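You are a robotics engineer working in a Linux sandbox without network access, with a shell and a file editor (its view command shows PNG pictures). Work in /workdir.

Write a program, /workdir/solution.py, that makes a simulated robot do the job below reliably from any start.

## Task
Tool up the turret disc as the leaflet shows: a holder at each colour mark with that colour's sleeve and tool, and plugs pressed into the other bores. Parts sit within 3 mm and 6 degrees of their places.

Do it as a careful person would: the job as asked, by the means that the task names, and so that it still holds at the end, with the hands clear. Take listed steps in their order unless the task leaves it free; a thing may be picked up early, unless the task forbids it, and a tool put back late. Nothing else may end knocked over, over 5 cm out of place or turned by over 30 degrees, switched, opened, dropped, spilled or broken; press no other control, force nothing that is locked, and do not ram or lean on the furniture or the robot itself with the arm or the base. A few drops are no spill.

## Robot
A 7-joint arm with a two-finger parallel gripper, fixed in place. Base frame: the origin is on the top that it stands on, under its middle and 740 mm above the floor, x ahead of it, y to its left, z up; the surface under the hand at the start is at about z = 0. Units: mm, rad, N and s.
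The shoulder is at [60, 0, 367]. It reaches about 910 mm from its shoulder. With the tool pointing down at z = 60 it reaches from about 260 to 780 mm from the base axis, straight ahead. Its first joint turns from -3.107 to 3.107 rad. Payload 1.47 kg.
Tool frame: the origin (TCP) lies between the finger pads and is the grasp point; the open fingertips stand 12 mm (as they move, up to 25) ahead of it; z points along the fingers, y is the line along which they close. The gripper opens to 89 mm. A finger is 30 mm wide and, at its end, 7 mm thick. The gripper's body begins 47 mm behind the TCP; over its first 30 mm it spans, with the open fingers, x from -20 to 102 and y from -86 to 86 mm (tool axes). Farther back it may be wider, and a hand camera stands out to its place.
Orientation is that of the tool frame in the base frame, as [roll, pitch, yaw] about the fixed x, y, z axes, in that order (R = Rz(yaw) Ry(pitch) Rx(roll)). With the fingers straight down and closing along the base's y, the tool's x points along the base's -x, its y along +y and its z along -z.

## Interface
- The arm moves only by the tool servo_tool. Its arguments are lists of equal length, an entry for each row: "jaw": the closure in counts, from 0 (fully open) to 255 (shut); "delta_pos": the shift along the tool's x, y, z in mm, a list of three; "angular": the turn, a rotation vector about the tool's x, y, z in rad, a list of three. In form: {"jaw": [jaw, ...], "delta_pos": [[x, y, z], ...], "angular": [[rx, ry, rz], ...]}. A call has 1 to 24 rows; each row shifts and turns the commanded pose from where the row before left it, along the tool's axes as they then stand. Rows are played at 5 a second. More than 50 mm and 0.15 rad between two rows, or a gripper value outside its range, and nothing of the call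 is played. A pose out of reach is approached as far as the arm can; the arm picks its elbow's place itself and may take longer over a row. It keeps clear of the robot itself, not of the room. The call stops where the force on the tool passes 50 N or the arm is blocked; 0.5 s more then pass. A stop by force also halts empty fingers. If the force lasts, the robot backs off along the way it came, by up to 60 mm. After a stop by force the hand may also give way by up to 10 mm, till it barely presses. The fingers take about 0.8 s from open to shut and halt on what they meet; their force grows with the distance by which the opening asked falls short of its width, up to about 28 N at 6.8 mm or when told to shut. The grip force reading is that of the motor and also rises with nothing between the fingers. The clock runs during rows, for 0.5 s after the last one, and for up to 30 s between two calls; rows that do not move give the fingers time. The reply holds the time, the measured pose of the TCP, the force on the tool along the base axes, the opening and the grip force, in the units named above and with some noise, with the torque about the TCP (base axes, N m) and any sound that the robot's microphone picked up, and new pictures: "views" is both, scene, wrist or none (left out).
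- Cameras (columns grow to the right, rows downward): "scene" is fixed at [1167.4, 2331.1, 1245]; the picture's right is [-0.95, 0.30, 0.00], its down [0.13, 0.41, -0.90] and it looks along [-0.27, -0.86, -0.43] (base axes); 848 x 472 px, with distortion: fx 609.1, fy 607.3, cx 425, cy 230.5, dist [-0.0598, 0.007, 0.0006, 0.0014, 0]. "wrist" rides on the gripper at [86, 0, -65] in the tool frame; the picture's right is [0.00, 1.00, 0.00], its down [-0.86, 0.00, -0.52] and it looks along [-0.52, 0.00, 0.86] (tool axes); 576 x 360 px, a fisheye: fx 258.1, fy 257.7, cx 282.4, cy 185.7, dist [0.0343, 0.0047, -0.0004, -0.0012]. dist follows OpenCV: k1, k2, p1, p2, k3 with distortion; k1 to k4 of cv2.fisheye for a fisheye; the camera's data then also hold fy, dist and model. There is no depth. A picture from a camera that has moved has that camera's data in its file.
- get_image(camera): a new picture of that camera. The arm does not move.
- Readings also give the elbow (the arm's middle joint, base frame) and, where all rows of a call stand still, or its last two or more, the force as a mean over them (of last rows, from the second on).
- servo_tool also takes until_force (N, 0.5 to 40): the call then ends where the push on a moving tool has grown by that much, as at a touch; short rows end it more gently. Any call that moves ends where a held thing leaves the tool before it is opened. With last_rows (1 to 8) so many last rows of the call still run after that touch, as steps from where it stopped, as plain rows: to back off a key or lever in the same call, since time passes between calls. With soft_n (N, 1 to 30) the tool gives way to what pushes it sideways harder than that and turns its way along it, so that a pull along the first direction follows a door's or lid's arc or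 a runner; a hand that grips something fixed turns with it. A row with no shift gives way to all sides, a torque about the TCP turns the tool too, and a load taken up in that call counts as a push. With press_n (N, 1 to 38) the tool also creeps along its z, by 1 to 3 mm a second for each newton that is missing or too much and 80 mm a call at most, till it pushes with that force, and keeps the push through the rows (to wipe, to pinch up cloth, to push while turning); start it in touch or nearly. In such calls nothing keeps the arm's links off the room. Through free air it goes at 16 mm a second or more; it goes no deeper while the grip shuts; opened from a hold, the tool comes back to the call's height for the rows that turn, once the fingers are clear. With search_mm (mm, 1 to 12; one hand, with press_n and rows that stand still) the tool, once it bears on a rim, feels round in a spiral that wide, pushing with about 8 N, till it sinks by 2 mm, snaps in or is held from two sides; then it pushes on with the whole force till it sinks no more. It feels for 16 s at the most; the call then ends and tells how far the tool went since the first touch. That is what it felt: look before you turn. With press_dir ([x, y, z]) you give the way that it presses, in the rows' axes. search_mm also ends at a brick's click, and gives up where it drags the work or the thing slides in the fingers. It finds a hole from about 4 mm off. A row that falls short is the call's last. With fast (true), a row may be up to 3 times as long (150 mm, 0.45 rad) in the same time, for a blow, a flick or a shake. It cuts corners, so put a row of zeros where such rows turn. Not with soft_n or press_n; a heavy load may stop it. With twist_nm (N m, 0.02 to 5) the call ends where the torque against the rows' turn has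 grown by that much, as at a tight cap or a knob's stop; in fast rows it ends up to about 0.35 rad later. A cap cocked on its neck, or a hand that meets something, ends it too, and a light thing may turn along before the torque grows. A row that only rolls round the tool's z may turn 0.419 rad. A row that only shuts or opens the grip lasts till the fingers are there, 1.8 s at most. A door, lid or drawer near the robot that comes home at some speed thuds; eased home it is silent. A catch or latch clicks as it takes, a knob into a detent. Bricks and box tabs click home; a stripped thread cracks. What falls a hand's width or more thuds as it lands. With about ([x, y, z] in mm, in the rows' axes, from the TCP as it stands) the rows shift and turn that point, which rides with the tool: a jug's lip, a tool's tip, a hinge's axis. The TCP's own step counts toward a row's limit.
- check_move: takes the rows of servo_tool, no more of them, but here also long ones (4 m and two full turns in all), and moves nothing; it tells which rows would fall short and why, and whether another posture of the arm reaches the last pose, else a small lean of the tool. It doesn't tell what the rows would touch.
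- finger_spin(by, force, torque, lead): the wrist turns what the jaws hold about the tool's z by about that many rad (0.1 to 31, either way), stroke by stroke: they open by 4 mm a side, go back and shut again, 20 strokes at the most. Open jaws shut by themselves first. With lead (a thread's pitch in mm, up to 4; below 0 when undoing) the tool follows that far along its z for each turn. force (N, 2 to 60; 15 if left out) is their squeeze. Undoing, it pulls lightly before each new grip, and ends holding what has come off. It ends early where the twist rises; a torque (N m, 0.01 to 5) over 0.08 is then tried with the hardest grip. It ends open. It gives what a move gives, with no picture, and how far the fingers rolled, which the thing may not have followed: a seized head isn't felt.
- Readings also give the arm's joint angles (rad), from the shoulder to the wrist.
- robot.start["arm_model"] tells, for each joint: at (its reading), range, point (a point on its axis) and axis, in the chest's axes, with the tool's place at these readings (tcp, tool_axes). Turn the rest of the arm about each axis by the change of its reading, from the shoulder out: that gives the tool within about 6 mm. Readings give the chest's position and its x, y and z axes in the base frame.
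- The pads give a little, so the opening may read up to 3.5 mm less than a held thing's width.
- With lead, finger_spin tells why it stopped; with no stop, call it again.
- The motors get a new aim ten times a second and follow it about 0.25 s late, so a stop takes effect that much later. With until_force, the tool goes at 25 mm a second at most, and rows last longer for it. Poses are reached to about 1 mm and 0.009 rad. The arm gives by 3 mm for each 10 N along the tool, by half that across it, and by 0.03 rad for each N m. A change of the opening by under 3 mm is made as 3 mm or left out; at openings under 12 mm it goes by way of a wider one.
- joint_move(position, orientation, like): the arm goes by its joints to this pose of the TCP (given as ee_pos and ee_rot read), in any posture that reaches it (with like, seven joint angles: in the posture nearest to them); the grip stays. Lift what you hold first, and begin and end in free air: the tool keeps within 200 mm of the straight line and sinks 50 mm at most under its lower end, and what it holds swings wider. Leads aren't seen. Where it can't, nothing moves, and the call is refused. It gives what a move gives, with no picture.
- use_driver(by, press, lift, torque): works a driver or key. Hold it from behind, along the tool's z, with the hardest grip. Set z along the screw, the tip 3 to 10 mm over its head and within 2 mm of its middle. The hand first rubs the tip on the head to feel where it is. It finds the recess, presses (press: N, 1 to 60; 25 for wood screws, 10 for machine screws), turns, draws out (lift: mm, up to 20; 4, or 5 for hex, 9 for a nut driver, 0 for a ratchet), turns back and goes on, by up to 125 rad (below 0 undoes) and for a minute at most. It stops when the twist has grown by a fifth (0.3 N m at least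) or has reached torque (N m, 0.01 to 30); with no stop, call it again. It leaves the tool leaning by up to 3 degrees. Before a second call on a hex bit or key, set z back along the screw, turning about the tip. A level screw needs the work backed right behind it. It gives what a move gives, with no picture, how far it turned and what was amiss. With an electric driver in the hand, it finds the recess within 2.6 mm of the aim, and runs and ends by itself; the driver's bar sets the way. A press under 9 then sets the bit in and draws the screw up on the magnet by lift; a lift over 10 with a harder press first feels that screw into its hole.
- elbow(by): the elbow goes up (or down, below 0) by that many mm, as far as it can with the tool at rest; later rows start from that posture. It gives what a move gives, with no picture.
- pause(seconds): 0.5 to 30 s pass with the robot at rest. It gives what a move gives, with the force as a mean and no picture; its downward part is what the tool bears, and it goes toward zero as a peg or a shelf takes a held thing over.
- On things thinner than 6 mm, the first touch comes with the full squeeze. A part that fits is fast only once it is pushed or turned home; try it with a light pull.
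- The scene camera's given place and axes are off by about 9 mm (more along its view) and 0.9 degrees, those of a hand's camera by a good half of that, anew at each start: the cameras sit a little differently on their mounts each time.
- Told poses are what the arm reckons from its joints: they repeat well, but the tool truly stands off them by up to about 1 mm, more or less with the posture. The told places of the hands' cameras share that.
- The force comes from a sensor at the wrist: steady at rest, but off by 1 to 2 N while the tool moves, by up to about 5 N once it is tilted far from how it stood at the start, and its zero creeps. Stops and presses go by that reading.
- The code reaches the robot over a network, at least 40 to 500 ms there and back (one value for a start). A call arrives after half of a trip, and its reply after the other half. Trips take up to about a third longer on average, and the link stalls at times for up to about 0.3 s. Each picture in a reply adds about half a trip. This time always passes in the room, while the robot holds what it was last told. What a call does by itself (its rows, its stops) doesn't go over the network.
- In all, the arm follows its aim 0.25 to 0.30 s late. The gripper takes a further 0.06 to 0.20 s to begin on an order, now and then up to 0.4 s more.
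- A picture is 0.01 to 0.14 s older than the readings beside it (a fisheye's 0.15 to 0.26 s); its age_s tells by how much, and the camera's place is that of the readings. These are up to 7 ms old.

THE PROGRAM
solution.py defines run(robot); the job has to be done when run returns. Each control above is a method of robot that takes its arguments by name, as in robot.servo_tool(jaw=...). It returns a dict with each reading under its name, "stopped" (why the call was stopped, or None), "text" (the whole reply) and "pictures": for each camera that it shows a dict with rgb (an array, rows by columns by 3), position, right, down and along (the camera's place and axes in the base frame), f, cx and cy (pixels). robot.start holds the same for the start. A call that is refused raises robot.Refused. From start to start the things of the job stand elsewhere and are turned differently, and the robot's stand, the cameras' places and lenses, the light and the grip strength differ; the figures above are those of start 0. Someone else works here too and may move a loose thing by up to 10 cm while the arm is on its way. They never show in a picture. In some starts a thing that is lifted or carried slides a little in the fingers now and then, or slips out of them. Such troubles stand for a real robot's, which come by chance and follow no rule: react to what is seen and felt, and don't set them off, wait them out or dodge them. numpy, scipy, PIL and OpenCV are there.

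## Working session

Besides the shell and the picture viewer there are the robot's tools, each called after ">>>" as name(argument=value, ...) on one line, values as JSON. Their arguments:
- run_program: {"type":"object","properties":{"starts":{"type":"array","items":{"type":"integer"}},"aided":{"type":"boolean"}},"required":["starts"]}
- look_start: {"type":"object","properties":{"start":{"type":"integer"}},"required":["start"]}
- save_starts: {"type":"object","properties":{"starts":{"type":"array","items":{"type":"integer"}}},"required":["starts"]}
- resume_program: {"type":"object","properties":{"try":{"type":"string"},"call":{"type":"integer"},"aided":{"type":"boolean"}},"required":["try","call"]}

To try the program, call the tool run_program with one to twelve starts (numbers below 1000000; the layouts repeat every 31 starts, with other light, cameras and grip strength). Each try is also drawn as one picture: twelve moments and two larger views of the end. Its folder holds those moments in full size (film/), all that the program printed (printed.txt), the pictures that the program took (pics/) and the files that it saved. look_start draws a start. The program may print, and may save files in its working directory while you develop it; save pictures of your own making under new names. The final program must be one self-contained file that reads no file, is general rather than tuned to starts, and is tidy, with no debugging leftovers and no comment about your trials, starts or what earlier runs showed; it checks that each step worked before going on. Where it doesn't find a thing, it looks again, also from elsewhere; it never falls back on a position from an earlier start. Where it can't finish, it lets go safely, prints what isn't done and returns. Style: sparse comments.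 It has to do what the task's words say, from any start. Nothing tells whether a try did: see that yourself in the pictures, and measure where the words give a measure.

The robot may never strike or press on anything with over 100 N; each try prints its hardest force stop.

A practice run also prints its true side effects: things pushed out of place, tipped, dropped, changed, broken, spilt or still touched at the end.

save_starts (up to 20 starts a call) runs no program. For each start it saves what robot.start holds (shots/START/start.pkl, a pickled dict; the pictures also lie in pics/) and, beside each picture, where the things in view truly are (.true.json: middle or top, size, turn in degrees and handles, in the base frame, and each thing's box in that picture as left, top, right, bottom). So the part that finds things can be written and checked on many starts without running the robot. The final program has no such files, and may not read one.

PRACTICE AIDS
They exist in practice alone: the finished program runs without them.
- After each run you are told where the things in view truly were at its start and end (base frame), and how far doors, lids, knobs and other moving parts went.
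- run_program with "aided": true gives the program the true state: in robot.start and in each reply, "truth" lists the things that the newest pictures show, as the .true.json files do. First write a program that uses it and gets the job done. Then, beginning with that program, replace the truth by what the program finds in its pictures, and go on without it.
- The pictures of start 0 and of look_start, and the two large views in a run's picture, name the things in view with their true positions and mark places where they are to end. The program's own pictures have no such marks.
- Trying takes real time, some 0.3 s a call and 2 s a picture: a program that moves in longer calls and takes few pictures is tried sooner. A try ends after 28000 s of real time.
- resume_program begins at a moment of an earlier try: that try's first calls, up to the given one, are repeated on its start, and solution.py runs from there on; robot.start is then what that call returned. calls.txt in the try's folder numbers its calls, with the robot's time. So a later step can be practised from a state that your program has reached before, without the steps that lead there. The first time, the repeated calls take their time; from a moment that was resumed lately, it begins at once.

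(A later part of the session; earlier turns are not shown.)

```bash
cd /workdir && cat src/b_plan.py src/c_arm.py
```

```text
# ---------------------------------------------------------------- planning

@dataclass
class Grasp:
    held: Part          # in the tool frame
    cost: float


@dataclass
class Reach:
    """A pose of the hand at a part, with its posture, its opening and its straight ways out."""
    position: np.ndarray
    rotation: np.ndarray
    joints: np.ndarray
    width: float
    lift: float
    out: np.ndarray
    away: np.ndarray
    cost: float


def pad_overlap(held):
    kind = held.kind
    s = np.arange(kind.grip[0] + 0.25, kind.grip[1], 0.5)
    x, _, z = held.at(s[:, None]).T
    tip = tip_reach(2 * kind.radius)
    return 0.5 * np.count_nonzero((np.abs(x) < 14) & (z < tip - 1) & (z > tip - 38))


def shortfall(held):
    """How far short of its seat a held part is when the fingers come down on the mouth."""
    kind = held.kind
    corners = np.array([[x, 0, tip_reach(2 * kind.radius)] for x in (-15, 15)])
    return max(0.0, kind.mouth_z - kind.seat_z + 1.0 - ((corners - held.foot) @ held.axis).min())


@lru_cache(None)
def grasps_for(kind):
    tip, (g0, g1) = tip_reach(2 * kind.radius), kind.grip
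    wanted = min(g1 - g0 - 3, 22)
    if kind.group == 'tool':
        spots = [(s, depth) for s in (g1 - 14, max(g0 + 12, 0.55 * kind.length)) for depth in (3.5, 12)]
    else:
        spots = [((g0 + g1) / 2, depth) for depth in ((7, 14) if kind.group == 'holder' else (3.5, 7))]
    leans = np.radians([0, 4, 8, 12, 17, 23, 30, 37, 45, 53, 62, 75, 90, 110, 135])
    grasps = []
    for lean in np.concatenate([leans, -leans[1:]]):
        axis = np.array([np.sin(lean), 0, -np.cos(lean)])
        for s, depth in spots:
            for x in (0, 6, -6, 10, -10):
                held = Part(kind, np.array([x, 0, tip - depth]) - s * axis, axis)
                overlap, points = pad_overlap(held), held.points()
                if overlap >= 0.55 * wanted and points[np.abs(points[:, 0]) < 32, 2].min(initial=0) > -42:
                    cost = 3.5 * abs(lean) + (x / 7) ** 2 + 4 * max(0, 1 - overlap / wanted) + 0.12 * shortfall(held)
                    grasps.append(Grasp(held, cost))
    return sorted(grasps, key=lambda g: g.cost)


def hand_poses(held, part, rolls):
    """The poses of the hand that put a held part where part is, rolled about its axis."""
    x = unit(np.cross([0, 1, 0], held.axis))
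    inner = np.column_stack([x, np.cross(held.axis, x), held.axis])
    R = frame_about(part.axis) @ turn(np.outer(rolls, UP)) @ inner.T
    return part.foot - R @ held.foot, R


def nearest_pose(held, part, rotation):
    """The pose of the hand, turned least from rotation, that puts a held part where part is."""
    axis = rotation @ held.axis
    R = turn(unit(np.cross(axis, part.axis)) * angle_between(axis, part.axis)) @ rotation
    return part.head - R @ held.head, R


def crowding(room):
    return 12 * np.maximum(0, 1 - room / 9) ** 2 + 0.03 * np.maximum(0, 25 - room)


class Planner:
    def __init__(self, kinematics):
        self.kin = kinematics

    def arm_room(self, q, solids):
        centres, radii = self.kin.balls(q)
        own = clearance(centres[:, 4:], COLUMN, radius=radii[4:] - 22)
        return np.minimum(clearance(centres, solids + STAND + [BENCH], radius=radii), own)

    def hand_room(self, positions, rotations, width, solids, held=None, spacing=6):
        points = hand_points(int(round(width)), spacing)
        if held is not None:
            points = np.concatenate([points, held.points()])
        return clearance(placed(points, positions, rotations), solids + STAND + COLUMN)

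    def postures(self, positions, rotations, solids):
        """The easiest clear posture for each pose and its cost, which is infinite where there is none."""
        seeds = self.kin.seeds(positions, rotations)
        n, k = seeds.shape[:2]
        q, ok = self.kin.inverse(positions.repeat(k, 0), rotations.repeat(k, 0), seeds.reshape(-1, 7))
        room = self.arm_room(q, solids)
        cost = np.where(ok & (room > 3), self.kin.strain(q) + 0.3 * crowding(room), np.inf).reshape(n, k)
        return q.reshape(n, k, 7)[np.arange(n), cost.argmin(1)], cost.min(1)

    def clearest(self, position, rotation, ways, width, solids, held=None, left=None):
        """The clearest of some straight ways, which are in order of preference, and the room along it."""
        steps = np.array([5, 11, 20, 30, 41, BACK_OFF])[:, None]
        R = np.tile(rotation, (len(steps), 1, 1))
        best = (-np.inf, UP, 0)
        for way in ways:
            room = self.hand_room(position + steps * way, R, width, solids, held).min()
            if left is not None:
                gaps = self.hand_room(position + steps * way, R, width, left.solids())
                room = min(room, 3 * gaps.min(), gaps[-1])
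            if room - 2 * (1 - way[2]) > best[0]:
                best = (room - 2 * (1 - way[2]), way, room)
            if room > 9:
                break
        return best[1:]

    def ways_out(self, position, rotation, width, solids, held, lift):
        """The way of the empty hand, the way on with the lifted part, and the least room."""
        side, shut = unit(np.cross(rotation[:, 1], UP)), 2 * held.kind.radius
        back = np.arctan2(-rotation[:, 2] @ side, -rotation[2, 2])
        slants = dict.fromkeys(np.round([0, 0.5 * back, back, 1.6 * back, 0.2, -0.2, 0.45, -0.45], 1))
        ways = [np.cos(a) * UP + np.sin(a) * side for a in slants]
        out, empty = self.clearest(position, rotation, ways, width, solids, left=held.moved(position, rotation))
        rise = np.linspace(0, lift, 5)[:, None] * UP
        rising = self.hand_room(position + rise, np.tile(rotation, (5, 1, 1)), shut, solids).min()
        if min(empty, rising) <= 1:
            return out, UP, 0
        ways = [UP] + [np.cos(a) * UP + np.sin(a) * heading(k * np.pi / 6) for a in (0.4, 1.0) for k in range(12)]
        away, loaded = self.clearest(position + lift * UP, rotation, ways, shut, solids, held)
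        return out, away, min(empty, rising, loaded + 2)

    def reach(self, held, part, solids, lift, budget=np.inf, support=()):
        """The best way to have the hand at a part, or None. It may come very near the supporting solids."""
        rolls = np.radians(np.arange(0, 360, 5)) if abs(part.axis[2]) > 0.96 else np.radians([-90, 90])
        positions, R = hand_poses(held, part, rolls)
        keep = R[:, 2, 2] < 0.15
        widths = 2 * part.kind.radius + np.array([7, 14])
        for spacing in (16, 5):
            positions, R = positions[keep], R[keep]
            if not len(R):
                return None
            low = clearance(placed(hand_points(int(widths[0]), 16), positions, R), [BENCH, *support])
            room = self.hand_room(positions, R, widths[0], solids, spacing=spacing)
            room = np.minimum(room, np.where(low > 0.7, 3 * low + 6, 0))
            keep = (room > 1) & (crowding(room) < budget)
        positions, R, room = positions[keep], R[keep], room[keep]
        if not len(R):
            return None
        joints, strain = self.postures(positions, R, solids)
        best = None
        for k in np.argsort(strain + crowding(room))[:8]:
            if strain[k] + crowding(room[k]) >= budget:
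                break
            width = widths[int(room[k] > 11)]
            out, away, free = self.ways_out(positions[k], R[k], width, solids, held, lift)
            cost = strain[k] + crowding(min(free, room[k]))
            above = positions[k] + lift * UP + BACK_OFF * away
            if free > 1 and cost < budget and self.kin.inverse(above, R[k], joints[k][None], 15, 0)[1][0]:
                best, budget = Reach(positions[k], R[k], joints[k], width, lift, out, away, cost), cost
        return best

    def room_at(self, q, width, held, solids):
        positions, R = self.kin.forward(q)[:2]
        return np.minimum(self.hand_room(positions, R, width, solids + [BENCH], held, 16), self.arm_room(q, solids) + 12)

    def stopovers(self, q):
        position, R = (a[0] for a in self.kin.forward(q[None])[:2])
        base = self.kin.points[0] * [1, 1, 0]
        outward, radius = unit((position - base) * [1, 1, 0]), np.hypot(*(position - base)[:2])
        inward = np.clip(radius, 330, 520) - radius
        spots = np.array([position + rise * UP + share * inward * outward
                          for rise in (45, 110, 200, 300) for share in (0, 0.4, 1)])
        lifted, ok = self.kin.inverse(spots, R, np.tile(q, (len(spots), 1)), 25, 0)
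        plain = [[np.arctan2(outward[1], outward[0]), shoulder, 0, 2.0, 0, 1.14 - shoulder, roll]
                 for shoulder in (-0.15, -0.5) for roll in (0, q[6])]
        return [*lifted[ok], *np.clip(plain, self.kin.low + 0.05, self.kin.high - 0.05)]

    def route(self, start, goal, width, held, solids):
        """Postures that lead from start to goal on straight joint paths. Near its ends a route may have less room."""
        def is_clear(a, b):
            q = np.linspace(a, b, int(np.abs(b - a).max() / 0.025) + 2)
            places = self.kin.forward(q)[0]
            gaps = places[:, None] - end_places
            needed = np.minimum((end_room - 1.5 + 0.08 * np.linalg.norm(gaps, axis=2)).min(1), margin)
            floor = np.minimum((end_places[:, 2] - 15 + np.hypot(gaps[..., 0], gaps[..., 1])).min(1), cruise)
            return (margin < 20 or (places[:, 2] > floor).all()) and (self.room_at(q, width, held, solids) >= needed).all()

        nodes, cruise = np.array([start, goal]), 125 + (0 if held is None else max(held.foot[2], 0))
        end_places, end_room = self.kin.forward(nodes)[0], self.room_at(nodes, width, held, solids)
        scatter = np.random.default_rng(0).normal(0, 0.3, (3, 60, 7))
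        for attempt, margin in enumerate((20, 20, 12, 8, 5)):
            if attempt == 1:
                nodes = np.array([start, goal] + self.stopovers(start) + self.stopovers(goal))
            elif attempt:
                more = np.clip(np.resize(nodes, (60, 7)) + scatter[attempt - 2], self.kin.low + 0.05, self.kin.high - 0.05)
                nodes = np.concatenate([nodes, more[self.room_at(more, width, held, solids) > margin]])
            path = shortest_path(nodes, is_clear)
            if path:
                return nodes[path[1:]]
        raise NoWay('there is no clear way for the arm')


def shortest_path(nodes, is_clear):
    """From the first posture to the second, testing only the links that would be used."""
    cost = np.abs((nodes[:, None] - nodes) * [1.5, 2, 1, 1.5, 0.7, 0.7, 0.4]).sum(2) + 0.3
    passed = set()
    for _ in range(600):
        before = dijkstra(cost, indices=0, return_predecessors=True)[1]
        if before[1] < 0:
            break
        path = [1]
        while path[0]:
            path.insert(0, before[path[0]])
        for i, j in zip(path, path[1:]):
            if (i, j) not in passed and not is_clear(nodes[i], nodes[j]):
                cost[i, j] = cost[j, i] = np.inf
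                break
            passed.add((i, j))
        else:
            return path
    return None


# ---------------------------------------------------------------- moving

class Arm:
    def __init__(self, robot):
        self.robot, self.jaw = robot, 0
        self.kin = Kinematics(robot.start)
        self.note(robot.start)

    def note(self, reply):
        self.reply, self.stopped, self.width = reply, reply.get('stopped'), reply['width']
        self.position, self.joints = np.array(reply['ee_pos'], float), np.array(reply['joint angles'], float)
        self.rotation = Rotation.from_euler('xyz', reply['ee_rot']).as_matrix()
        self.force = np.array(reply.get('mean force') or reply['contact_force'], float)

    def rows_to(self, position, rotation, step):
        twist = turn_of(self.rotation.T @ rotation)
        n = int(max(np.linalg.norm(position - self.position) / step, np.linalg.norm(twist) / 0.12)) + 1
        n = min(n, 24)
        frames = self.rotation @ turn(np.outer(np.arange(n) / n, twist))
        shifts = (position - self.position) / n @ frames
        return dict(jaw=[self.jaw] * n, delta_pos=shifts.tolist(), angular=[(twist / n).tolist()] * n)

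    def slide(self, position, rotation=None, step=20, **options):
        rows = self.rows_to(position, self.rotation if rotation is None else rotation, step)
        self.note(self.robot.servo_tool(**rows, views='none', **options))

    def settle(self, position, rotation):
        for _ in range(3):
            self.slide(position, rotation, 8, until_force=12)
            if self.stopped or np.linalg.norm(position - self.position) < 0.5:
                return

    def stand(self, rows=2, views='none', **options):
        still = [[0, 0, 0]] * rows
        self.note(self.robot.servo_tool(jaw=[self.jaw] * rows, delta_pos=still, angular=still, views=views, **options))

    def press(self, force, rows, direction=-UP, **options):
        self.stand(rows, press_n=force, press_dir=(direction @ self.rotation).tolist(), **options)

    def open_to(self, width):
        self.jaw = int(np.clip(round((88.8 - width) / 0.348), 0, 255))
        self.stand(3)

    def swing(self, goal):
        """Follows the straight joint path, by rows of the servo where a joint move is refused."""
        path = np.linspace(self.joints, goal, int(np.abs((goal - self.joints) * [1, 1, 1, 1, 1, 1, 0.5]).max() / 0.8) + 2)
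        for before, q in zip(path, path[1:]):
            positions, rotations = self.kin.forward(np.linspace(before, q, 6)[1:])[:2]
            angles = Rotation.from_matrix(rotations[-1]).as_euler('xyz')
            try:
                self.note(self.robot.joint_move(position=positions[-1].tolist(), orientation=angles.tolist(), like=q.tolist()))
            except self.robot.Refused:
                for position, rotation in zip(positions, rotations):
                    self.slide(position, rotation)
                    self.expect_at(position, 8)
            self.expect_at(positions[-1], 8)

    def expect_at(self, position, tolerance):
        if np.linalg.norm(position - self.position) > tolerance:
            raise Trouble(f'the hand did not get there ({self.stopped or "out of reach"})')
```

```bash
cd /workdir && cat src/f_job.py
```

```text
# ---------------------------------------------------------------- the job

ENTRY_GAP = 8.0
TRIES_PER_STEP = 6


@dataclass
class Move:
    part: Part
    held: Part
    pick: Reach
    target: Part
    put: Reach
    cost: float


def lift_for(part, solids):
    """How far a part has to rise to be free of what it stands in or on."""
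    lifts = np.arange(6.0, 60.0, 4.0)
    free = clearance(part.points() + lifts[:, None, None] * UP, solids) > min(4, part.kind.radius)
    return lifts[free.argmax()]


class Job:
    def __init__(self, robot):
        self.arm, self.camera = Arm(robot), Camera()
        self.planner = Planner(self.arm.kin)
        self.pivot = self.arm.kin.points[0] * [1, 1, 0]
        self.fixtures = [Solid(robot.start['pictures']['scene']['position'], np.eye(3), [70, 70, 70])]
        self.unknown = [block(0, 0, 0, 2000, 2000, 0, 270)]
        self.disc = self.bench = self.tool_rack = self.held = None
        self.body, self.steps, self.loose, self.seated = [], [], [], {}

    # ------------------------------------------------------------ what is where

    def solids(self, *without):
        return self.fixtures + self.unknown + solids_of(self.loose + list(self.seated.values()), *without)

    def screens(self, *without):
        """What may hide things from the camera."""
        held = [] if self.held is None else self.held.moved(self.arm.position, self.arm.rotation).solids()
        return [solid for solid in self.solids(*without) if solid not in self.unknown] + STAND + COLUMN + held

    def undone(self):
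        return [step for step in self.steps if step not in self.seated]

    def seat(self, step):
        kind, bore = step
        return Part(kind, self.disc.spot(bore, z=kind.seat_z))

    def socket(self, step):
        """The seated parts that take the part of a step."""
        return [part for (kind, bore), part in self.seated.items() if bore == step[1] and kind != step[0]]

    # ------------------------------------------------------------ looking

    def look(self):
        arm = self.arm
        arm.stand(2, 'wrist')
        return View(self.camera, arm.reply['pictures']['wrist'], arm.position, arm.rotation, arm.width)

    def views_from(self, stations):
        """A view from each station that can be reached; a station is a list of poses of which the first clear one is taken."""
        views, solids = [], self.solids()
        for poses in stations:
            positions, rotations = (np.array(column) for column in zip(*poses))
            joints, cost = self.planner.postures(positions, rotations, solids)
            clear = np.isfinite(cost) & (self.planner.hand_room(positions, rotations, 89, solids) > 22)
            if clear.any():
                try:
                    self.travel(joints[clear.argmax()])
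                except NoWay:
                    continue
                if self.arm.jaw:
                    self.arm.open_to(89)
                views.append(self.look())
        return views

    def ring(self, bearings, radius, height, lean):
        return [[(self.pivot + height * UP + radius * heading(b), hand_down(b, np.radians(lean)))] for b in bearings]

    def around(self, spot, heights, angles=(-135, -45, 45, 135)):
        yaws = self.bearing(spot) + np.radians(angles)
        return [[(np.array([*spot[:2], z]) - 15 * heading(yaw), hand_down(yaw)) for z in heights] for yaw in yaws]

    def bearing(self, spot):
        return np.arctan2(spot[1] - self.pivot[1], spot[0] - self.pivot[0])

    def far_views(self, offset=0.0):
        ahead = self.bearing(self.disc.pose) + offset
        inner = self.ring(ahead + np.radians([-90, -45, 0, 45, 90]), 370, 420, 15)
        return self.views_from(inner + self.ring(ahead + np.radians([70, 42, 14, -14, -42, -70]), 480, 390, 35))

    def disc_views(self):
        return self.views_from(self.around(self.disc.pose, (190, 220, 250, 290, 330)))

    def explore(self):
        """Finds the disc, the fixtures and the parts."""
        arm = self.arm
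        arm.slide(np.array([*arm.position[:2], max(arm.position[2], 400)]))
        views = [self.look()]
        for bearing in np.radians([-15, -60, 30, -105, 75, -150]):
            self.camera.balance(views)
            if find_disc(views[-1])[0] > 0.5:
                break
            views += self.views_from(self.ring([bearing], 370, 420, 15))
        self.disc = calibrate(self.camera, views)
        views += self.far_views()
        self.camera.balance(views)
        self.disc = calibrate(self.camera, views)
        self.bench = find_bench(views, self.disc)
        leaflet, score = find_leaflet(views, disc_solids(*self.disc.pose) + STAND + COLUMN, self.bench, self.disc)
        if score > 0.3:
            self.fixtures += leaflet_solids(*leaflet) + [back_wall(self.bench, self.disc, leaflet)]
            self.unknown = [block(0, 0, 0, 2000, 2000, 0, 135)]
        views += self.disc_views()
        self.disc = calibrate(self.camera, views)
        self.body = disc_solids(*self.disc.pose)
        self.fixtures += self.body
        for half in (TOOL_RACK, HOLDER_RACK):
            pose, score = find_rack(views, self.screens(), self.bench, half)
            if score < 0.35:
                raise Trouble('a rack is not to be seen')
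            self.fixtures += rack_solids(*pose, half)
            self.tool_rack = pose if half == TOOL_RACK else self.tool_rack
        marks = self.disc.marks
        self.steps = ([(PLUG, k) for k in range(8) if k not in marks.values()] + [(HOLDER, k) for k in marks.values()]
                      + [(kind, marks[kind.colour]) for kind in SLEEVES + TOOLS])
        self.take_stock(views)
        self.unknown = []

    def find_loose(self, views):
        """Finds the parts that are still to be fitted, and tells whether it has found them all."""
        wanted = [kind for kind, _ in self.undone()]
        self.loose = []
        self.loose = find_racked_tools([k for k in TOOLS if k in wanted], self.tool_rack, views, self.screens())
        for kind in (HOLDER, PLUG) + SLEEVES + TOOLS:
            missing = wanted.count(kind) - sum(part.kind == kind for part in self.loose)
            if missing:
                self.loose += find_parts(kind, missing, views, self.screens(), self.bench)
        return len(self.loose) == len(wanted)

    def take_stock(self, views):
        for offset in (0.3, None):
            if self.find_loose(views) or offset is None:
                break
            spots = [self.pivot + radius * heading(self.bearing(self.disc.pose) + angle)
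                     for radius, angle in ((430, -0.9), (600, -0.5), (600, 0.5), (430, 0.9))]
            views = views + self.views_from([s for spot in spots for s in self.around(spot, (220, 270, 330), (-70, 70))])
        for step in self.undone():
            for part in self.loose:
                if part.kind == step[0] and part.upright and np.linalg.norm(part.foot - self.seat(step).foot) < 3:
                    self.loose.remove(part)
                    self.seated[step] = self.seat(step)
                    break

    def survey(self):
        views = self.far_views() + self.disc_views()
        self.review(views)
        self.take_stock(views)

    def review(self, views):
        """Strikes off seated parts that the views don't show in their places."""
        for step, part in list(self.seated.items()):
            screens = self.screens(part)
            near = nearest_views(part.head + 0.3 * part.kind.radius * UP, views, screens)
            seen = refit(part, near, screens)
            if len(near) > 1 and (seen.score < 0.25 or np.linalg.norm(seen.foot - part.foot) > 4):
                del self.seated[step]

    # ------------------------------------------------------------ planning

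    def plan_put(self, held, target, step, budget=np.inf):
        if step is None:
            return self.planner.reach(held, target.moved(UP, np.eye(3)), self.solids(), 6, budget)
        socket, kind, short = self.socket(step), target.kind, shortfall(held)
        support = solids_of(socket) if socket else self.body[:4]
        solids = [solid for solid in self.solids(*socket) if solid not in support]
        depth = kind.mouth_z - kind.seat_z - short
        if depth < 0.45 * (depth + short):
            return None
        return self.planner.reach(held, target.moved(short * UP, np.eye(3)), solids, depth + ENTRY_GAP, budget, support)

    def plan_move(self, part, targets, step, budget):
        """The cheapest grasp that serves both to pick a part up and to put it at one of the targets."""
        solids, best = self.solids(part), None
        lift = lift_for(part, solids)
        for grasp in grasps_for(part.kind):
            if grasp.cost > budget - 3:
                break
            pick = self.planner.reach(grasp.held, part, solids, lift, budget - grasp.cost - 1)
            for target in targets if pick else ():
                put = self.plan_put(grasp.held, target, step, budget - grasp.cost - pick.cost)
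                if put:
                    budget = grasp.cost + pick.cost + put.cost
                    best = Move(part, grasp.held, pick, target, put, budget)
                    break
        return best

    def resting_places(self, kind):
        """Poses in which a part can be left on a free patch of the bench: standing, if it can, and lying."""
        spots = ground(self.pivot, 600, 30).reshape(-1, 3)
        radius = np.linalg.norm(spots - self.pivot, axis=1)
        on_top = inside(self.bench, spots[:, None] + 110 * heading(np.arange(8) * np.pi / 4)).all(1)
        room = clearance(spots[:, None] + 10 * UP, self.solids() + STAND, 130)
        merit = np.where(on_top & (radius > 280), room - 0.2 * np.abs(radius - 450), -np.inf)
        standing, lying = [], []
        for _ in range(2):
            spot = spots[merit.argmax()]
            merit[np.linalg.norm(spots - spot, axis=1) < 120] = -np.inf
            standing += [Part(kind, spot)] * (kind.group != 'tool')
            for axis in heading(self.bearing(spot) + np.radians([180, 90, -90])):
                lying.append(Part(kind, spot + kind.radius * UP - kind.length / 2 * axis, axis))
        return standing, lying

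    # ------------------------------------------------------------ handling

    def travel(self, goal):
        for joints in self.planner.route(self.arm.joints, goal, self.arm.width, self.held, self.solids()):
            self.arm.swing(joints)
            self.expect_held()

    def go_to(self, position, reach):
        self.travel(self.arm.kin.inverse(position, reach.rotation, reach.joints[None], 20, 0)[0][0])

    def creep(self, position, rotation=None, force=8, tolerance=2.5):
        self.arm.slide(position, rotation, 5, until_force=force)
        self.expect_held()
        self.arm.expect_at(position, tolerance)

    def expect_held(self):
        if self.held is not None and abs(self.arm.width + 1 - 2 * self.held.kind.radius) > 4.5:
            kind, self.held = self.held.kind, None
            raise Trouble(f'the {kind.name} is not in the fingers')

    def confirm(self, part, view):
        """The part as a close view shows it, if it and its neighbours are still where they were."""
        seen = refit(part, [view], self.screens(part))
        if seen.score < 0.36 or np.linalg.norm(seen.head - part.head) > 6 or angle_between(seen.axis, part.axis) > 0.25:
            raise Trouble(f'the {part.kind.name} is not where it was')
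        return seen

    def expect_neighbours(self, part, view):
        for other in self.loose:
            if other is not part and other.kind.group != 'tool' and np.linalg.norm(other.head - part.head) < 230:
                paint, count = paint_of(other, [view], self.screens(other))
                if count and paint < 0.04:
                    raise Trouble(f'a {other.kind.name} is not where it was')

    def pick(self, move, wary):
        arm, reach = self.arm, move.pick
        self.go_to(reach.position + BACK_OFF * reach.out, reach)
        arm.open_to(reach.width)
        view = self.look()
        part = self.confirm(move.part, view)
        if wary:
            self.expect_neighbours(move.part, view)
        position, rotation = nearest_pose(move.held, part, reach.rotation)
        try:
            arm.slide(position + (BACK_OFF - 6) * reach.out, rotation)
            self.creep(position, rotation, 6)
            self.loose[self.loose.index(move.part)] = part
            part = self.confirm(part, self.look())
            if abs((part.head - arm.position) @ arm.rotation[:, 1]) > 1:
                arm.settle(*nearest_pose(move.held, part, rotation))
            arm.open_to(0)
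            held = in_tool(part, arm.position, arm.rotation)
            self.held = Part(part.kind, held.foot * [1, 0, 1], unit(held.axis * [1, 0, 1]))
            self.loose = [other for other in self.loose if np.linalg.norm(other.head - part.head) > 8]
            self.creep(arm.position + reach.lift * UP, force=20)
        except Trouble:
            self.leave(reach)
            raise
        self.creep(arm.position + BACK_OFF * reach.away, force=12, tolerance=4)

    def leave(self, reach):
        self.held = None
        self.arm.open_to(reach.width)
        self.creep(self.arm.position + BACK_OFF * reach.out, force=12, tolerance=15)

    def measure_held(self):
        view = self.look()
        self.expect_held()
        seen = held_in_view(view, self.held)
        if seen.score > 0.3:
            self.held = seen
        return view

    def carry(self, move, step):
        """Brings the held part over its target, planning anew where it has slid in the fingers."""
        planned, reach = move.held, move.put
        for _ in range(4):
            self.go_to(reach.position + reach.lift * UP + BACK_OFF * reach.away, reach)
            view = self.measure_held()
            if np.linalg.norm(self.held.head - planned.head) < 2.5 and angle_between(self.held.axis, planned.axis) < 0.07:
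                return reach, view
            planned, reach = self.held, self.plan_put(self.held, move.target, step)
            if reach is None:
                break
        raise Trouble(f'the {move.part.kind.name} sits badly in the fingers')

    def aim(self, step, view, gap):
        """The pose of the hand that holds the part a gap above its bore."""
        kind, bore = step
        mouth = self.disc.spot(bore, z=kind.mouth_z)
        mouth = mouth + drift_in_view(view, self.disc, self.seated, self.screens(), mouth)
        return nearest_pose(self.held, Part(kind, mouth + gap * UP), self.arm.rotation)

    def insert(self, step, view):
        arm, kind = self.arm, step[0]
        self.creep(*self.aim(step, view, ENTRY_GAP), force=6)
        position, rotation = self.aim(step, self.measure_held(), 4)
        arm.settle(position, rotation)
        level, short = position[2] - 4, shortfall(self.held)
        depth = kind.mouth_z - kind.seat_z - short
        for _ in range(4):
            arm.slide(np.array([*arm.position[:2], level - depth - 3 * (short == 0)]), step=2.5, until_force=9)
            self.expect_held()
            sunk = level - arm.position[2]
            if sunk > depth - 2.5 or kind is PLUG and sunk > 3:
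                break
            if sunk < 3:
                arm.press(10, 3, search_mm=4)
            else:
                arm.stand(5, soft_n=2)
        else:
            self.creep(position + ENTRY_GAP * UP, force=25, tolerance=6)
            raise Trouble(f'the {kind.name} does not go in')
        if kind is PLUG and short == 0:
            arm.press(18, 5)

    def press_home(self, step, force):
        """Presses on a part with the shut fingertips, and tells how far it then stands proud."""
        arm, part = self.arm, self.seat(step)
        pushed = Part(part.kind, (tip_reach(0) + part.kind.length) * UP, -UP)
        reach = self.planner.reach(pushed, part, self.solids(), 15)
        if reach is None:
            raise Trouble(f'there is no room to press on the {part.kind.name}')
        self.loose.append(part)
        self.go_to(reach.position + BACK_OFF * UP, reach)
        self.loose.remove(part)
        arm.open_to(0)
        arm.slide(reach.position - 3 * UP, reach.rotation, 4, until_force=5)
        arm.press(force, 6)
        proud = arm.position[2] - reach.position[2]
        self.creep(reach.position + BACK_OFF * UP, force=30, tolerance=15)
        return proud

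    def standing_proud(self, step):
        """How far a part stands above its seat, going by a picture."""
        view, seat = self.look(), self.seat(step)
        screens = self.screens()
        seat = seat.moved(drift_in_view(view, self.disc, self.seated, screens + seat.solids(), seat.head), np.eye(3))
        fits = [fit_part(seat.moved(rise * UP, np.eye(3)), [view], screens, [0.4, 0.4, 3, 0.01, 0.01, 0], (5, 3, 2))
                for rise in (0, 6, 12, 20)]
        fits = [judged(fit, [view], screens) for fit in fits]
        best = max(fits, key=lambda fit: fit.score + 0.08 * (fit is fits[0]))
        if best.score < 0.3:
            raise Trouble(f'the {seat.kind.name} is not in its place')
        return best.foot[2] - seat.foot[2]

    def set_down(self, move):
        reach, _ = self.carry(move, None)
        position, rotation = nearest_pose(self.held, move.target, self.arm.rotation)
        self.creep(position + ENTRY_GAP * UP, rotation)
        self.arm.slide(position - 3 * UP, step=1.5, until_force=3)
        self.leave(reach)
        self.loose.append(move.target)

    def put_aside(self):
        standing, lying = self.resting_places(self.held.kind)
        for target in standing + lying:
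            reach = self.plan_put(self.held, target, None)
            if reach:
                return self.set_down(Move(target, self.held, reach, target, reach, 0))
        raise Trouble(f'there is no place for the {self.held.kind.name}')

    def fit(self, step, wary):
        """Fits a part, or else shifts one to where it can be gripped better."""
        kind, move = step[0], None
        parts = sorted((part for part in self.loose if part.kind == kind), key=lambda part: not part.upright)
        if not parts:
            raise Trouble(f'no {kind.name} is to be seen')
        for part in parts:
            move = self.plan_move(part, [self.seat(step)], step, move.cost - 1 if move else 26) or move
        if move is None:
            return self.shift(parts, wary)
        self.pick(move, wary)
        reach, view = self.carry(move, step)
        self.insert(step, view)
        self.leave(reach)
        if kind is PLUG or kind.group != 'tool' and self.standing_proud(step) > 2.5:
            if self.press_home(step, 28 if kind is PLUG else 10) > 2:
                raise Trouble(f'the {kind.name} does not go home')
        if self.standing_proud(step) > 4:
            raise Trouble(f'the {kind.name} stands proud')
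        self.seated[step] = self.seat(step)

    def shift(self, parts, wary):
        for targets in self.resting_places(parts[0].kind):
            for part in parts if targets else ():
                move = self.plan_move(part, targets, None, 45)
                if move:
                    self.pick(move, wary)
                    self.set_down(move)
                    return None if move.target.upright else self.survey()
        raise Trouble(f'the {parts[0].kind.name} cannot be gripped where it is')

    def work(self):
        self.explore()
        tries = dict.fromkeys(self.steps, 0)
        while self.undone():
            step = self.undone()[0]
            tries[step] += 1
            if tries[step] > TRIES_PER_STEP:
                raise Trouble(f'the {step[0].name} could not be fitted')
            try:
                self.fit(step, wary=tries[step] < 3)
                if not self.undone():
                    self.review(self.disc_views())
            except Trouble as why:
                print(f'Trying again: {why}.')
                if self.held is not None:
                    self.put_aside()
                self.survey()

    def stand_clear(self):
        if self.held is not None:
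            self.put_aside()
        if self.disc is not None:
            self.views_from(self.ring([self.bearing(self.disc.pose)], 370, 420, 15))


def run(robot):
    job = Job(robot)
    for stage in (job.work, job.stand_clear):
        try:
            stage()
        except (Trouble, robot.Refused) as why:
            print(f'Stopped: {why}.')
    if job.steps and not job.undone():
        print('The disc is tooled up.')
    else:
        print('Not done:', ', '.join(f'{kind.name} in bore {bore + 1}' for kind, bore in job.undone()) or 'all steps')
```

```bash
cd /workdir && cat src/d_see.py
```

```text
# ---------------------------------------------------------------- pictures

def ramp(value, zero, one):
    return np.clip((value - zero) / (one - zero), 0, 1)


class Camera:
    """What the pictures of the hand's camera share: the error of its mount and its colour cast."""

    def __init__(self):
        self.mount, self.gain = np.zeros(6), np.ones(3, np.float32)

    def balance(self, views):
        """Scales the colours so that the wooden top has a standard shade."""
        rgb = np.concatenate([view.rgb[:240:3, 90:490:3].reshape(-1, 3) for view in views]) + 2
        red, blue = np.log(rgb[:, 0] / rgb[:, 1]), np.log(rgb[:, 2] / rgb[:, 1])
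        wood = (red > 0.02) & (red < 0.36) & (red - blue > 0.24) & (red - blue < 0.75) & (rgb[:, 1] > 25)
        if wood.sum() > 500:
            self.gain = (np.exp([0.17, 0, -0.3]) / np.median(rgb[wood], 0)).astype(np.float32)
        for view in views:
            view.maps.clear()


class View:
    def __init__(self, camera, picture, position, rotation, width):
        self.camera, self.lens, self.maps = camera, picture, {}
        self.rgb = cv2.GaussianBlur(picture['rgb'].astype(np.float32), (0, 0), 0.6)
        self.position, self.rotation, self.width = position, rotation, width
        self.told = np.array([picture['right'], picture['down'], picture['along']], float)

    @property
    def eye(self):
        return self.lens['position'] + self.camera.mount[:3] @ self.told

    def project(self, points):
        q = (points - self.eye) @ self.told.T @ turn(self.camera.mount[3:])
        r = np.hypot(q[..., 0], q[..., 1]) + 1e-9
        t = np.arctan2(r, q[..., 2])
        bent = np.where(t < 1.4, t * np.polyval([*self.lens['dist'][3::-1], 1], t * t), 4) / r
        return q[..., :2] * bent[..., None] * [self.lens['f'], self.lens['fy']] + [self.lens['cx'], self.lens['cy']]

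    def map(self, name):
        if name not in self.maps:
            if name == 'image':
                self.maps[name] = (self.rgb + 2) * self.camera.gain
            else:
                self.maps[name] = (self.open_field() if name == 'open' else likeness(self.map('image'), name)).astype(np.float32)
        return self.maps[name]

    def open_field(self):
        rows, columns = np.indices(self.rgb.shape[:2])
        inside = (np.hypot(columns - self.lens['cx'], rows - self.lens['cy']) < 1.09 * self.lens['f']).astype(np.uint8)
        for piece in hand_pieces(self.width)[:FINGER_PIECES + 2]:
            uv = self.project(surface_points(piece, 12) @ self.rotation.T + self.position)
            cv2.fillConvexPoly(inside, cv2.convexHull(uv.round().astype(np.int32)), 0)
        return cv2.erode(inside, np.ones((7, 7), np.uint8), borderValue=0)

    def read(self, name, uv):
        flat = np.resize(uv.astype(np.float32), (uv.size // 2048 + 1, 1024, 2))
        values = cv2.remap(self.map(name), flat, None, cv2.INTER_LINEAR)
        return values.reshape(-1, *values.shape[2:])[:uv.size // 2].reshape(uv.shape[:-1] + values.shape[2:])

    def sees(self, points, solids=(), inset=1.5):
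        seen = self.read('open', self.project(points)) > 0.5
        for solid in solids:
            seen[seen] = ~solid.hides(points[seen], self.eye, inset)
        return seen

    def edges(self, points, tangents, span):
        """For points on an outline: the likeliest edge across it, the direction across, and the edge's weight."""
        uv = self.project(points)
        along = unit(self.project(points + 0.2 * tangents) - uv)
        across = along[:, ::-1] * [1, -1]
        s = np.arange(-span - 1.5, span + 1.6, 0.5)
        line = uv[:, None] + s[:, None] * across[:, None]
        profile = np.mean([self.read('image', line + k * along[:, None]) for k in (-1, 0, 1)], 0)
        step = profile[:, 2:] - profile[:, :-2]
        slope = np.linalg.norm(step, axis=2) / np.sqrt(profile[:, 1:-1].mean(2) + 0.2)
        before, peak, after, s = slope[:, :-2], slope[:, 1:-1], slope[:, 2:], s[2:-2]
        merit = np.where((peak >= before) & (peak > after), np.sqrt(peak) * np.exp(-0.5 * (s / span) ** 2), 0)
        pick = np.arange(len(uv)), merit.argmax(1)
        offset = s[pick[1]] + 0.25 * (after - before)[pick] / np.maximum((2 * peak - before - after)[pick], 1e-6)
        weight = ramp(peak[pick], 0.035, 0.13) * (merit[pick] > 0)
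        return uv + np.clip(offset, -span, span)[:, None] * across, across, weight


def likeness(image, name):
    """How well each pixel has a named colour, from 0 to 1."""
    red, green, blue = np.moveaxis(np.log(cv2.GaussianBlur(image, (0, 0), 0.7) + 0.03), 2, 0)
    warm, light = red - blue, (red + green + blue) / 3
    if name == 'red':
        return ramp(red - np.maximum(green, blue), 0.36, 0.6) * ramp(red, -1.1, -0.7)
    if name == 'green':
        return ramp(green - np.maximum(red, blue), 0.06, 0.22) * ramp(green, -1.6, -1.2)
    if name == 'blue':
        return ramp(blue - np.maximum(red, green), 0.18, 0.4) * ramp(blue, -1.4, -1.0)
    if name == 'yellow':
        return ramp(green - blue, 0.48, 0.72) * ramp(red - green, 0.42, 0.3) * ramp(green, -1.0, -0.6)
    if name == 'wood':
        return ramp(np.abs(warm - 0.47), 0.22, 0.13) * ramp(np.abs(red - green - 0.17), 0.13, 0.07) * ramp(green, -1.4, -1)
    if name == 'pale':
        return ramp(np.abs(warm - 0.1), 0.22, 0.12) * ramp(light, -0.5, -0.2)
    if name == 'white':
        return ramp(np.abs(warm - 0.1), 0.25, 0.15) * ramp(light, -1.0, -0.6)
    return np.maximum(ramp(light, -0.8, -1.1), ramp(warm, 0.1, 0) * ramp(light, 0.1, -0.2)) * ramp(np.abs(red - green), 0.25, 0.15)


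def mean_likeness(views, name, points, solids=(), doubt=0.5):
    """The mean likeness at points over the views that see them, held back where those are few."""
    total, count = np.zeros(points.shape[:-1]), np.zeros(points.shape[:-1])
    for view in views:
        seen = view.sees(points, solids)
        total[seen] += view.read(name, view.project(points[seen]))
        count += seen
    return total / (count + doubt), count


def circle(centre, axis, radius, n=28):
    spokes = heading(np.arange(n) * 2 * np.pi / n) @ frame_about(axis).T
    return centre + radius * spokes, np.cross(axis, spokes)


def fit_edges(views, outline, put, guess, spread, spans):
    """Fits parameters so that outlines fall on edges in the views, and tells how well they do.

    outline(view, x) gives points and tangents in a model's frame, put(x, points) places those in the base frame.
    """
    x, spread = np.array(guess, float), np.maximum(spread, 1e-5)
    for span in spans:
        found = []
        for view in views:
            points, tangents = outline(view, x)
            if len(points):
                placed_points = put(x, points)
                found.append((view, points, *view.edges(placed_points, put(x, points + tangents) - placed_points, span)))
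        if not found:
            return x, 0.0

        def misfit(x):
            return np.concatenate([((view.project(put(x, points)) - uv) * across).sum(1)
                                   for view, points, uv, across, _ in found])

        weight, error = np.concatenate([entry[-1] for entry in found]), misfit(x)
        J = np.column_stack([(misfit(x + 0.01 * d) - error) / 0.01 if d.max() > 1e-5 else 0 * error for d in np.diag(spread)])
        move, prior = np.zeros(len(x)), (x - guess) / spread
        for scale in (span, 0.5 * span, 0.3 * span, 0.25 * span):
            w = weight / (1 + ((error + J @ move) / scale) ** 2) ** 2
            move = -np.linalg.solve(J.T @ (w[:, None] * J) + np.eye(len(x)), J.T @ (w * error) + prior)
        x += move * spread
    return x, float(np.sum(weight * np.exp(-0.5 * (misfit(x) / 0.8) ** 2)) / (len(weight) + 5))


# ---------------------------------------------------------------- the disc

@dataclass
class Disc:
    pose: np.ndarray    # x, y and the direction of bore 0
    marks: dict         # colour: number of its bore

    def spot(self, number, radius=BORE_CIRCLE, z=DISC_TOP):
        return np.array([*self.pose[:2], z]) + radius * heading(self.pose[2] - number * np.pi / 4)

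    def outline(self, bores=range(8)):
        """The rims of the bores and marks, in the disc's own frame."""
        own = Disc(np.zeros(3), self.marks)
        rims = [circle(own.spot(k), UP, 11.0) for k in bores]
        rims += [circle(own.spot(k, MARK_CIRCLE), UP, 7.5) for k in self.marks.values()]
        return [np.concatenate(part) for part in zip(*rims)]


def on_bench(pose, points):
    """Places points by a pose of x, y, yaw and, if given, rise."""
    return points @ turn(pose[2] * UP).T + [pose[0], pose[1], np.sum(pose[3:])]


def ground(centre, half, step, z=0.0):
    ticks = np.arange(-half, half + step / 2, step)
    x, y = np.meshgrid(centre[0] + ticks, centre[1] + ticks)
    return np.stack([x, y, np.full_like(x, z)], -1)


def shifted(image, steps):
    return cv2.warpAffine(image, np.float32([[1, 0, -steps[0]], [0, 1, -steps[1]]]), image.shape[::-1])


def find_disc(view, step=2.5):
    """Looks for a ring of eight dark bores with the four colour marks inside it."""
    def spots(image, radius):
        return cv2.GaussianBlur(image, (0, 0), 0.5 * radius / step) - cv2.GaussianBlur(image, (0, 0), 1.3 * radius / step)

    grid = ground(view.eye, 450, step, DISC_TOP)
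    uv, seen = view.project(grid), view.sees(grid)
    light = np.log(view.read('image', uv).mean(2) + 0.2)
    dark = np.clip(-4 * spots(light, 11), -1, 1) * seen
    paints = {name: 3 * spots(view.read(name, uv), 7.5) * seen for name in ('red', 'green', 'blue')}
    paints['white'] = 4 * spots(light, 7.5) * seen
    best = (0, None)
    for yaw in np.radians(np.arange(0, 45, 3)):
        angles = yaw - np.arange(8) * np.pi / 4
        spokes = heading(angles) / step
        marks = {name: np.array([shifted(paint, MARK_CIRCLE * a) for a in spokes]) for name, paint in paints.items()}
        score = np.mean([shifted(dark, BORE_CIRCLE * a) for a in spokes], 0).clip(0)
        score *= np.mean([mark.max(0).clip(0, 0.8) for mark in marks.values()], 0)
        at = np.unravel_index(score.argmax(), score.shape)
        numbers = {name: int(mark[:, at[0], at[1]].argmax()) for name, mark in marks.items()}
        if score[at] > best[0] and len(set(numbers.values())) == 4:
            first = numbers['red']
            best = (score[at], Disc(np.array([*grid[at][:2], angles[first]]), {c: (k - first) % 8 for c, k in numbers.items()}))
    return best


def disc_in_view(view, disc, solids, spread, spans, bores=range(8)):
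    """The disc's x, y, yaw and rise as one view shows them, and how well it fits."""
    points, tangents = disc.outline(bores)

    def outline(view, x):
        seen = view.sees(on_bench(x, points), solids)
        return points[seen], tangents[seen]

    return fit_edges([view], outline, on_bench, np.r_[disc.pose, 0], np.array(spread), spans)


def calibrate(camera, views):
    """Finds the disc, and with it the true place of the camera on the hand."""
    sightings = []
    for view in views:
        if 'disc' not in view.maps:
            view.maps['disc'] = None
            score, disc = find_disc(view)
            if score > 0.4:
                pose, fit = disc_in_view(view, disc, (), [4, 4, 0.05, 10], (5, 4, 3, 2))
                if fit > 0.35:
                    view.maps['disc'] = (score, disc, view.project(on_bench(pose, disc.outline()[0][::14])))
        if view.maps['disc']:
            sightings.append((view, *view.maps['disc']))
    if not sightings:
        raise Trouble('the disc is not to be seen')
    disc = max(sightings, key=lambda s: s[1])[2]
    sightings = [s for s in sightings if s[2].marks == disc.marks]
    points, tangents = disc.outline()
    spread = np.array([30, 30, 0.1, 5, 5, 7, 0.008, 0.008, 0.008])

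    def put(x, points):
        camera.mount = x[3:]
        return on_bench(x[:3], points)

    def outline(view, x):
        seen = view.sees(put(x, points))
        return points[seen], tangents[seen]

    def misfit(x):
        at = put(x, points[::14])
        return np.concatenate([(view.project(at) - uv).ravel() for view, _, _, uv in sightings] + [x[3:] / spread[3:]])

    rough = least_squares(misfit, np.r_[disc.pose, camera.mount], x_scale=spread, loss='soft_l1').x
    x, _ = fit_edges([s[0] for s in sightings], outline, put, rough, spread / 4, (3, 2, 2))
    camera.mount = x[3:]
    for view in views:
        view.maps.pop('open', None)
    return Disc(x[:3], disc.marks)
```

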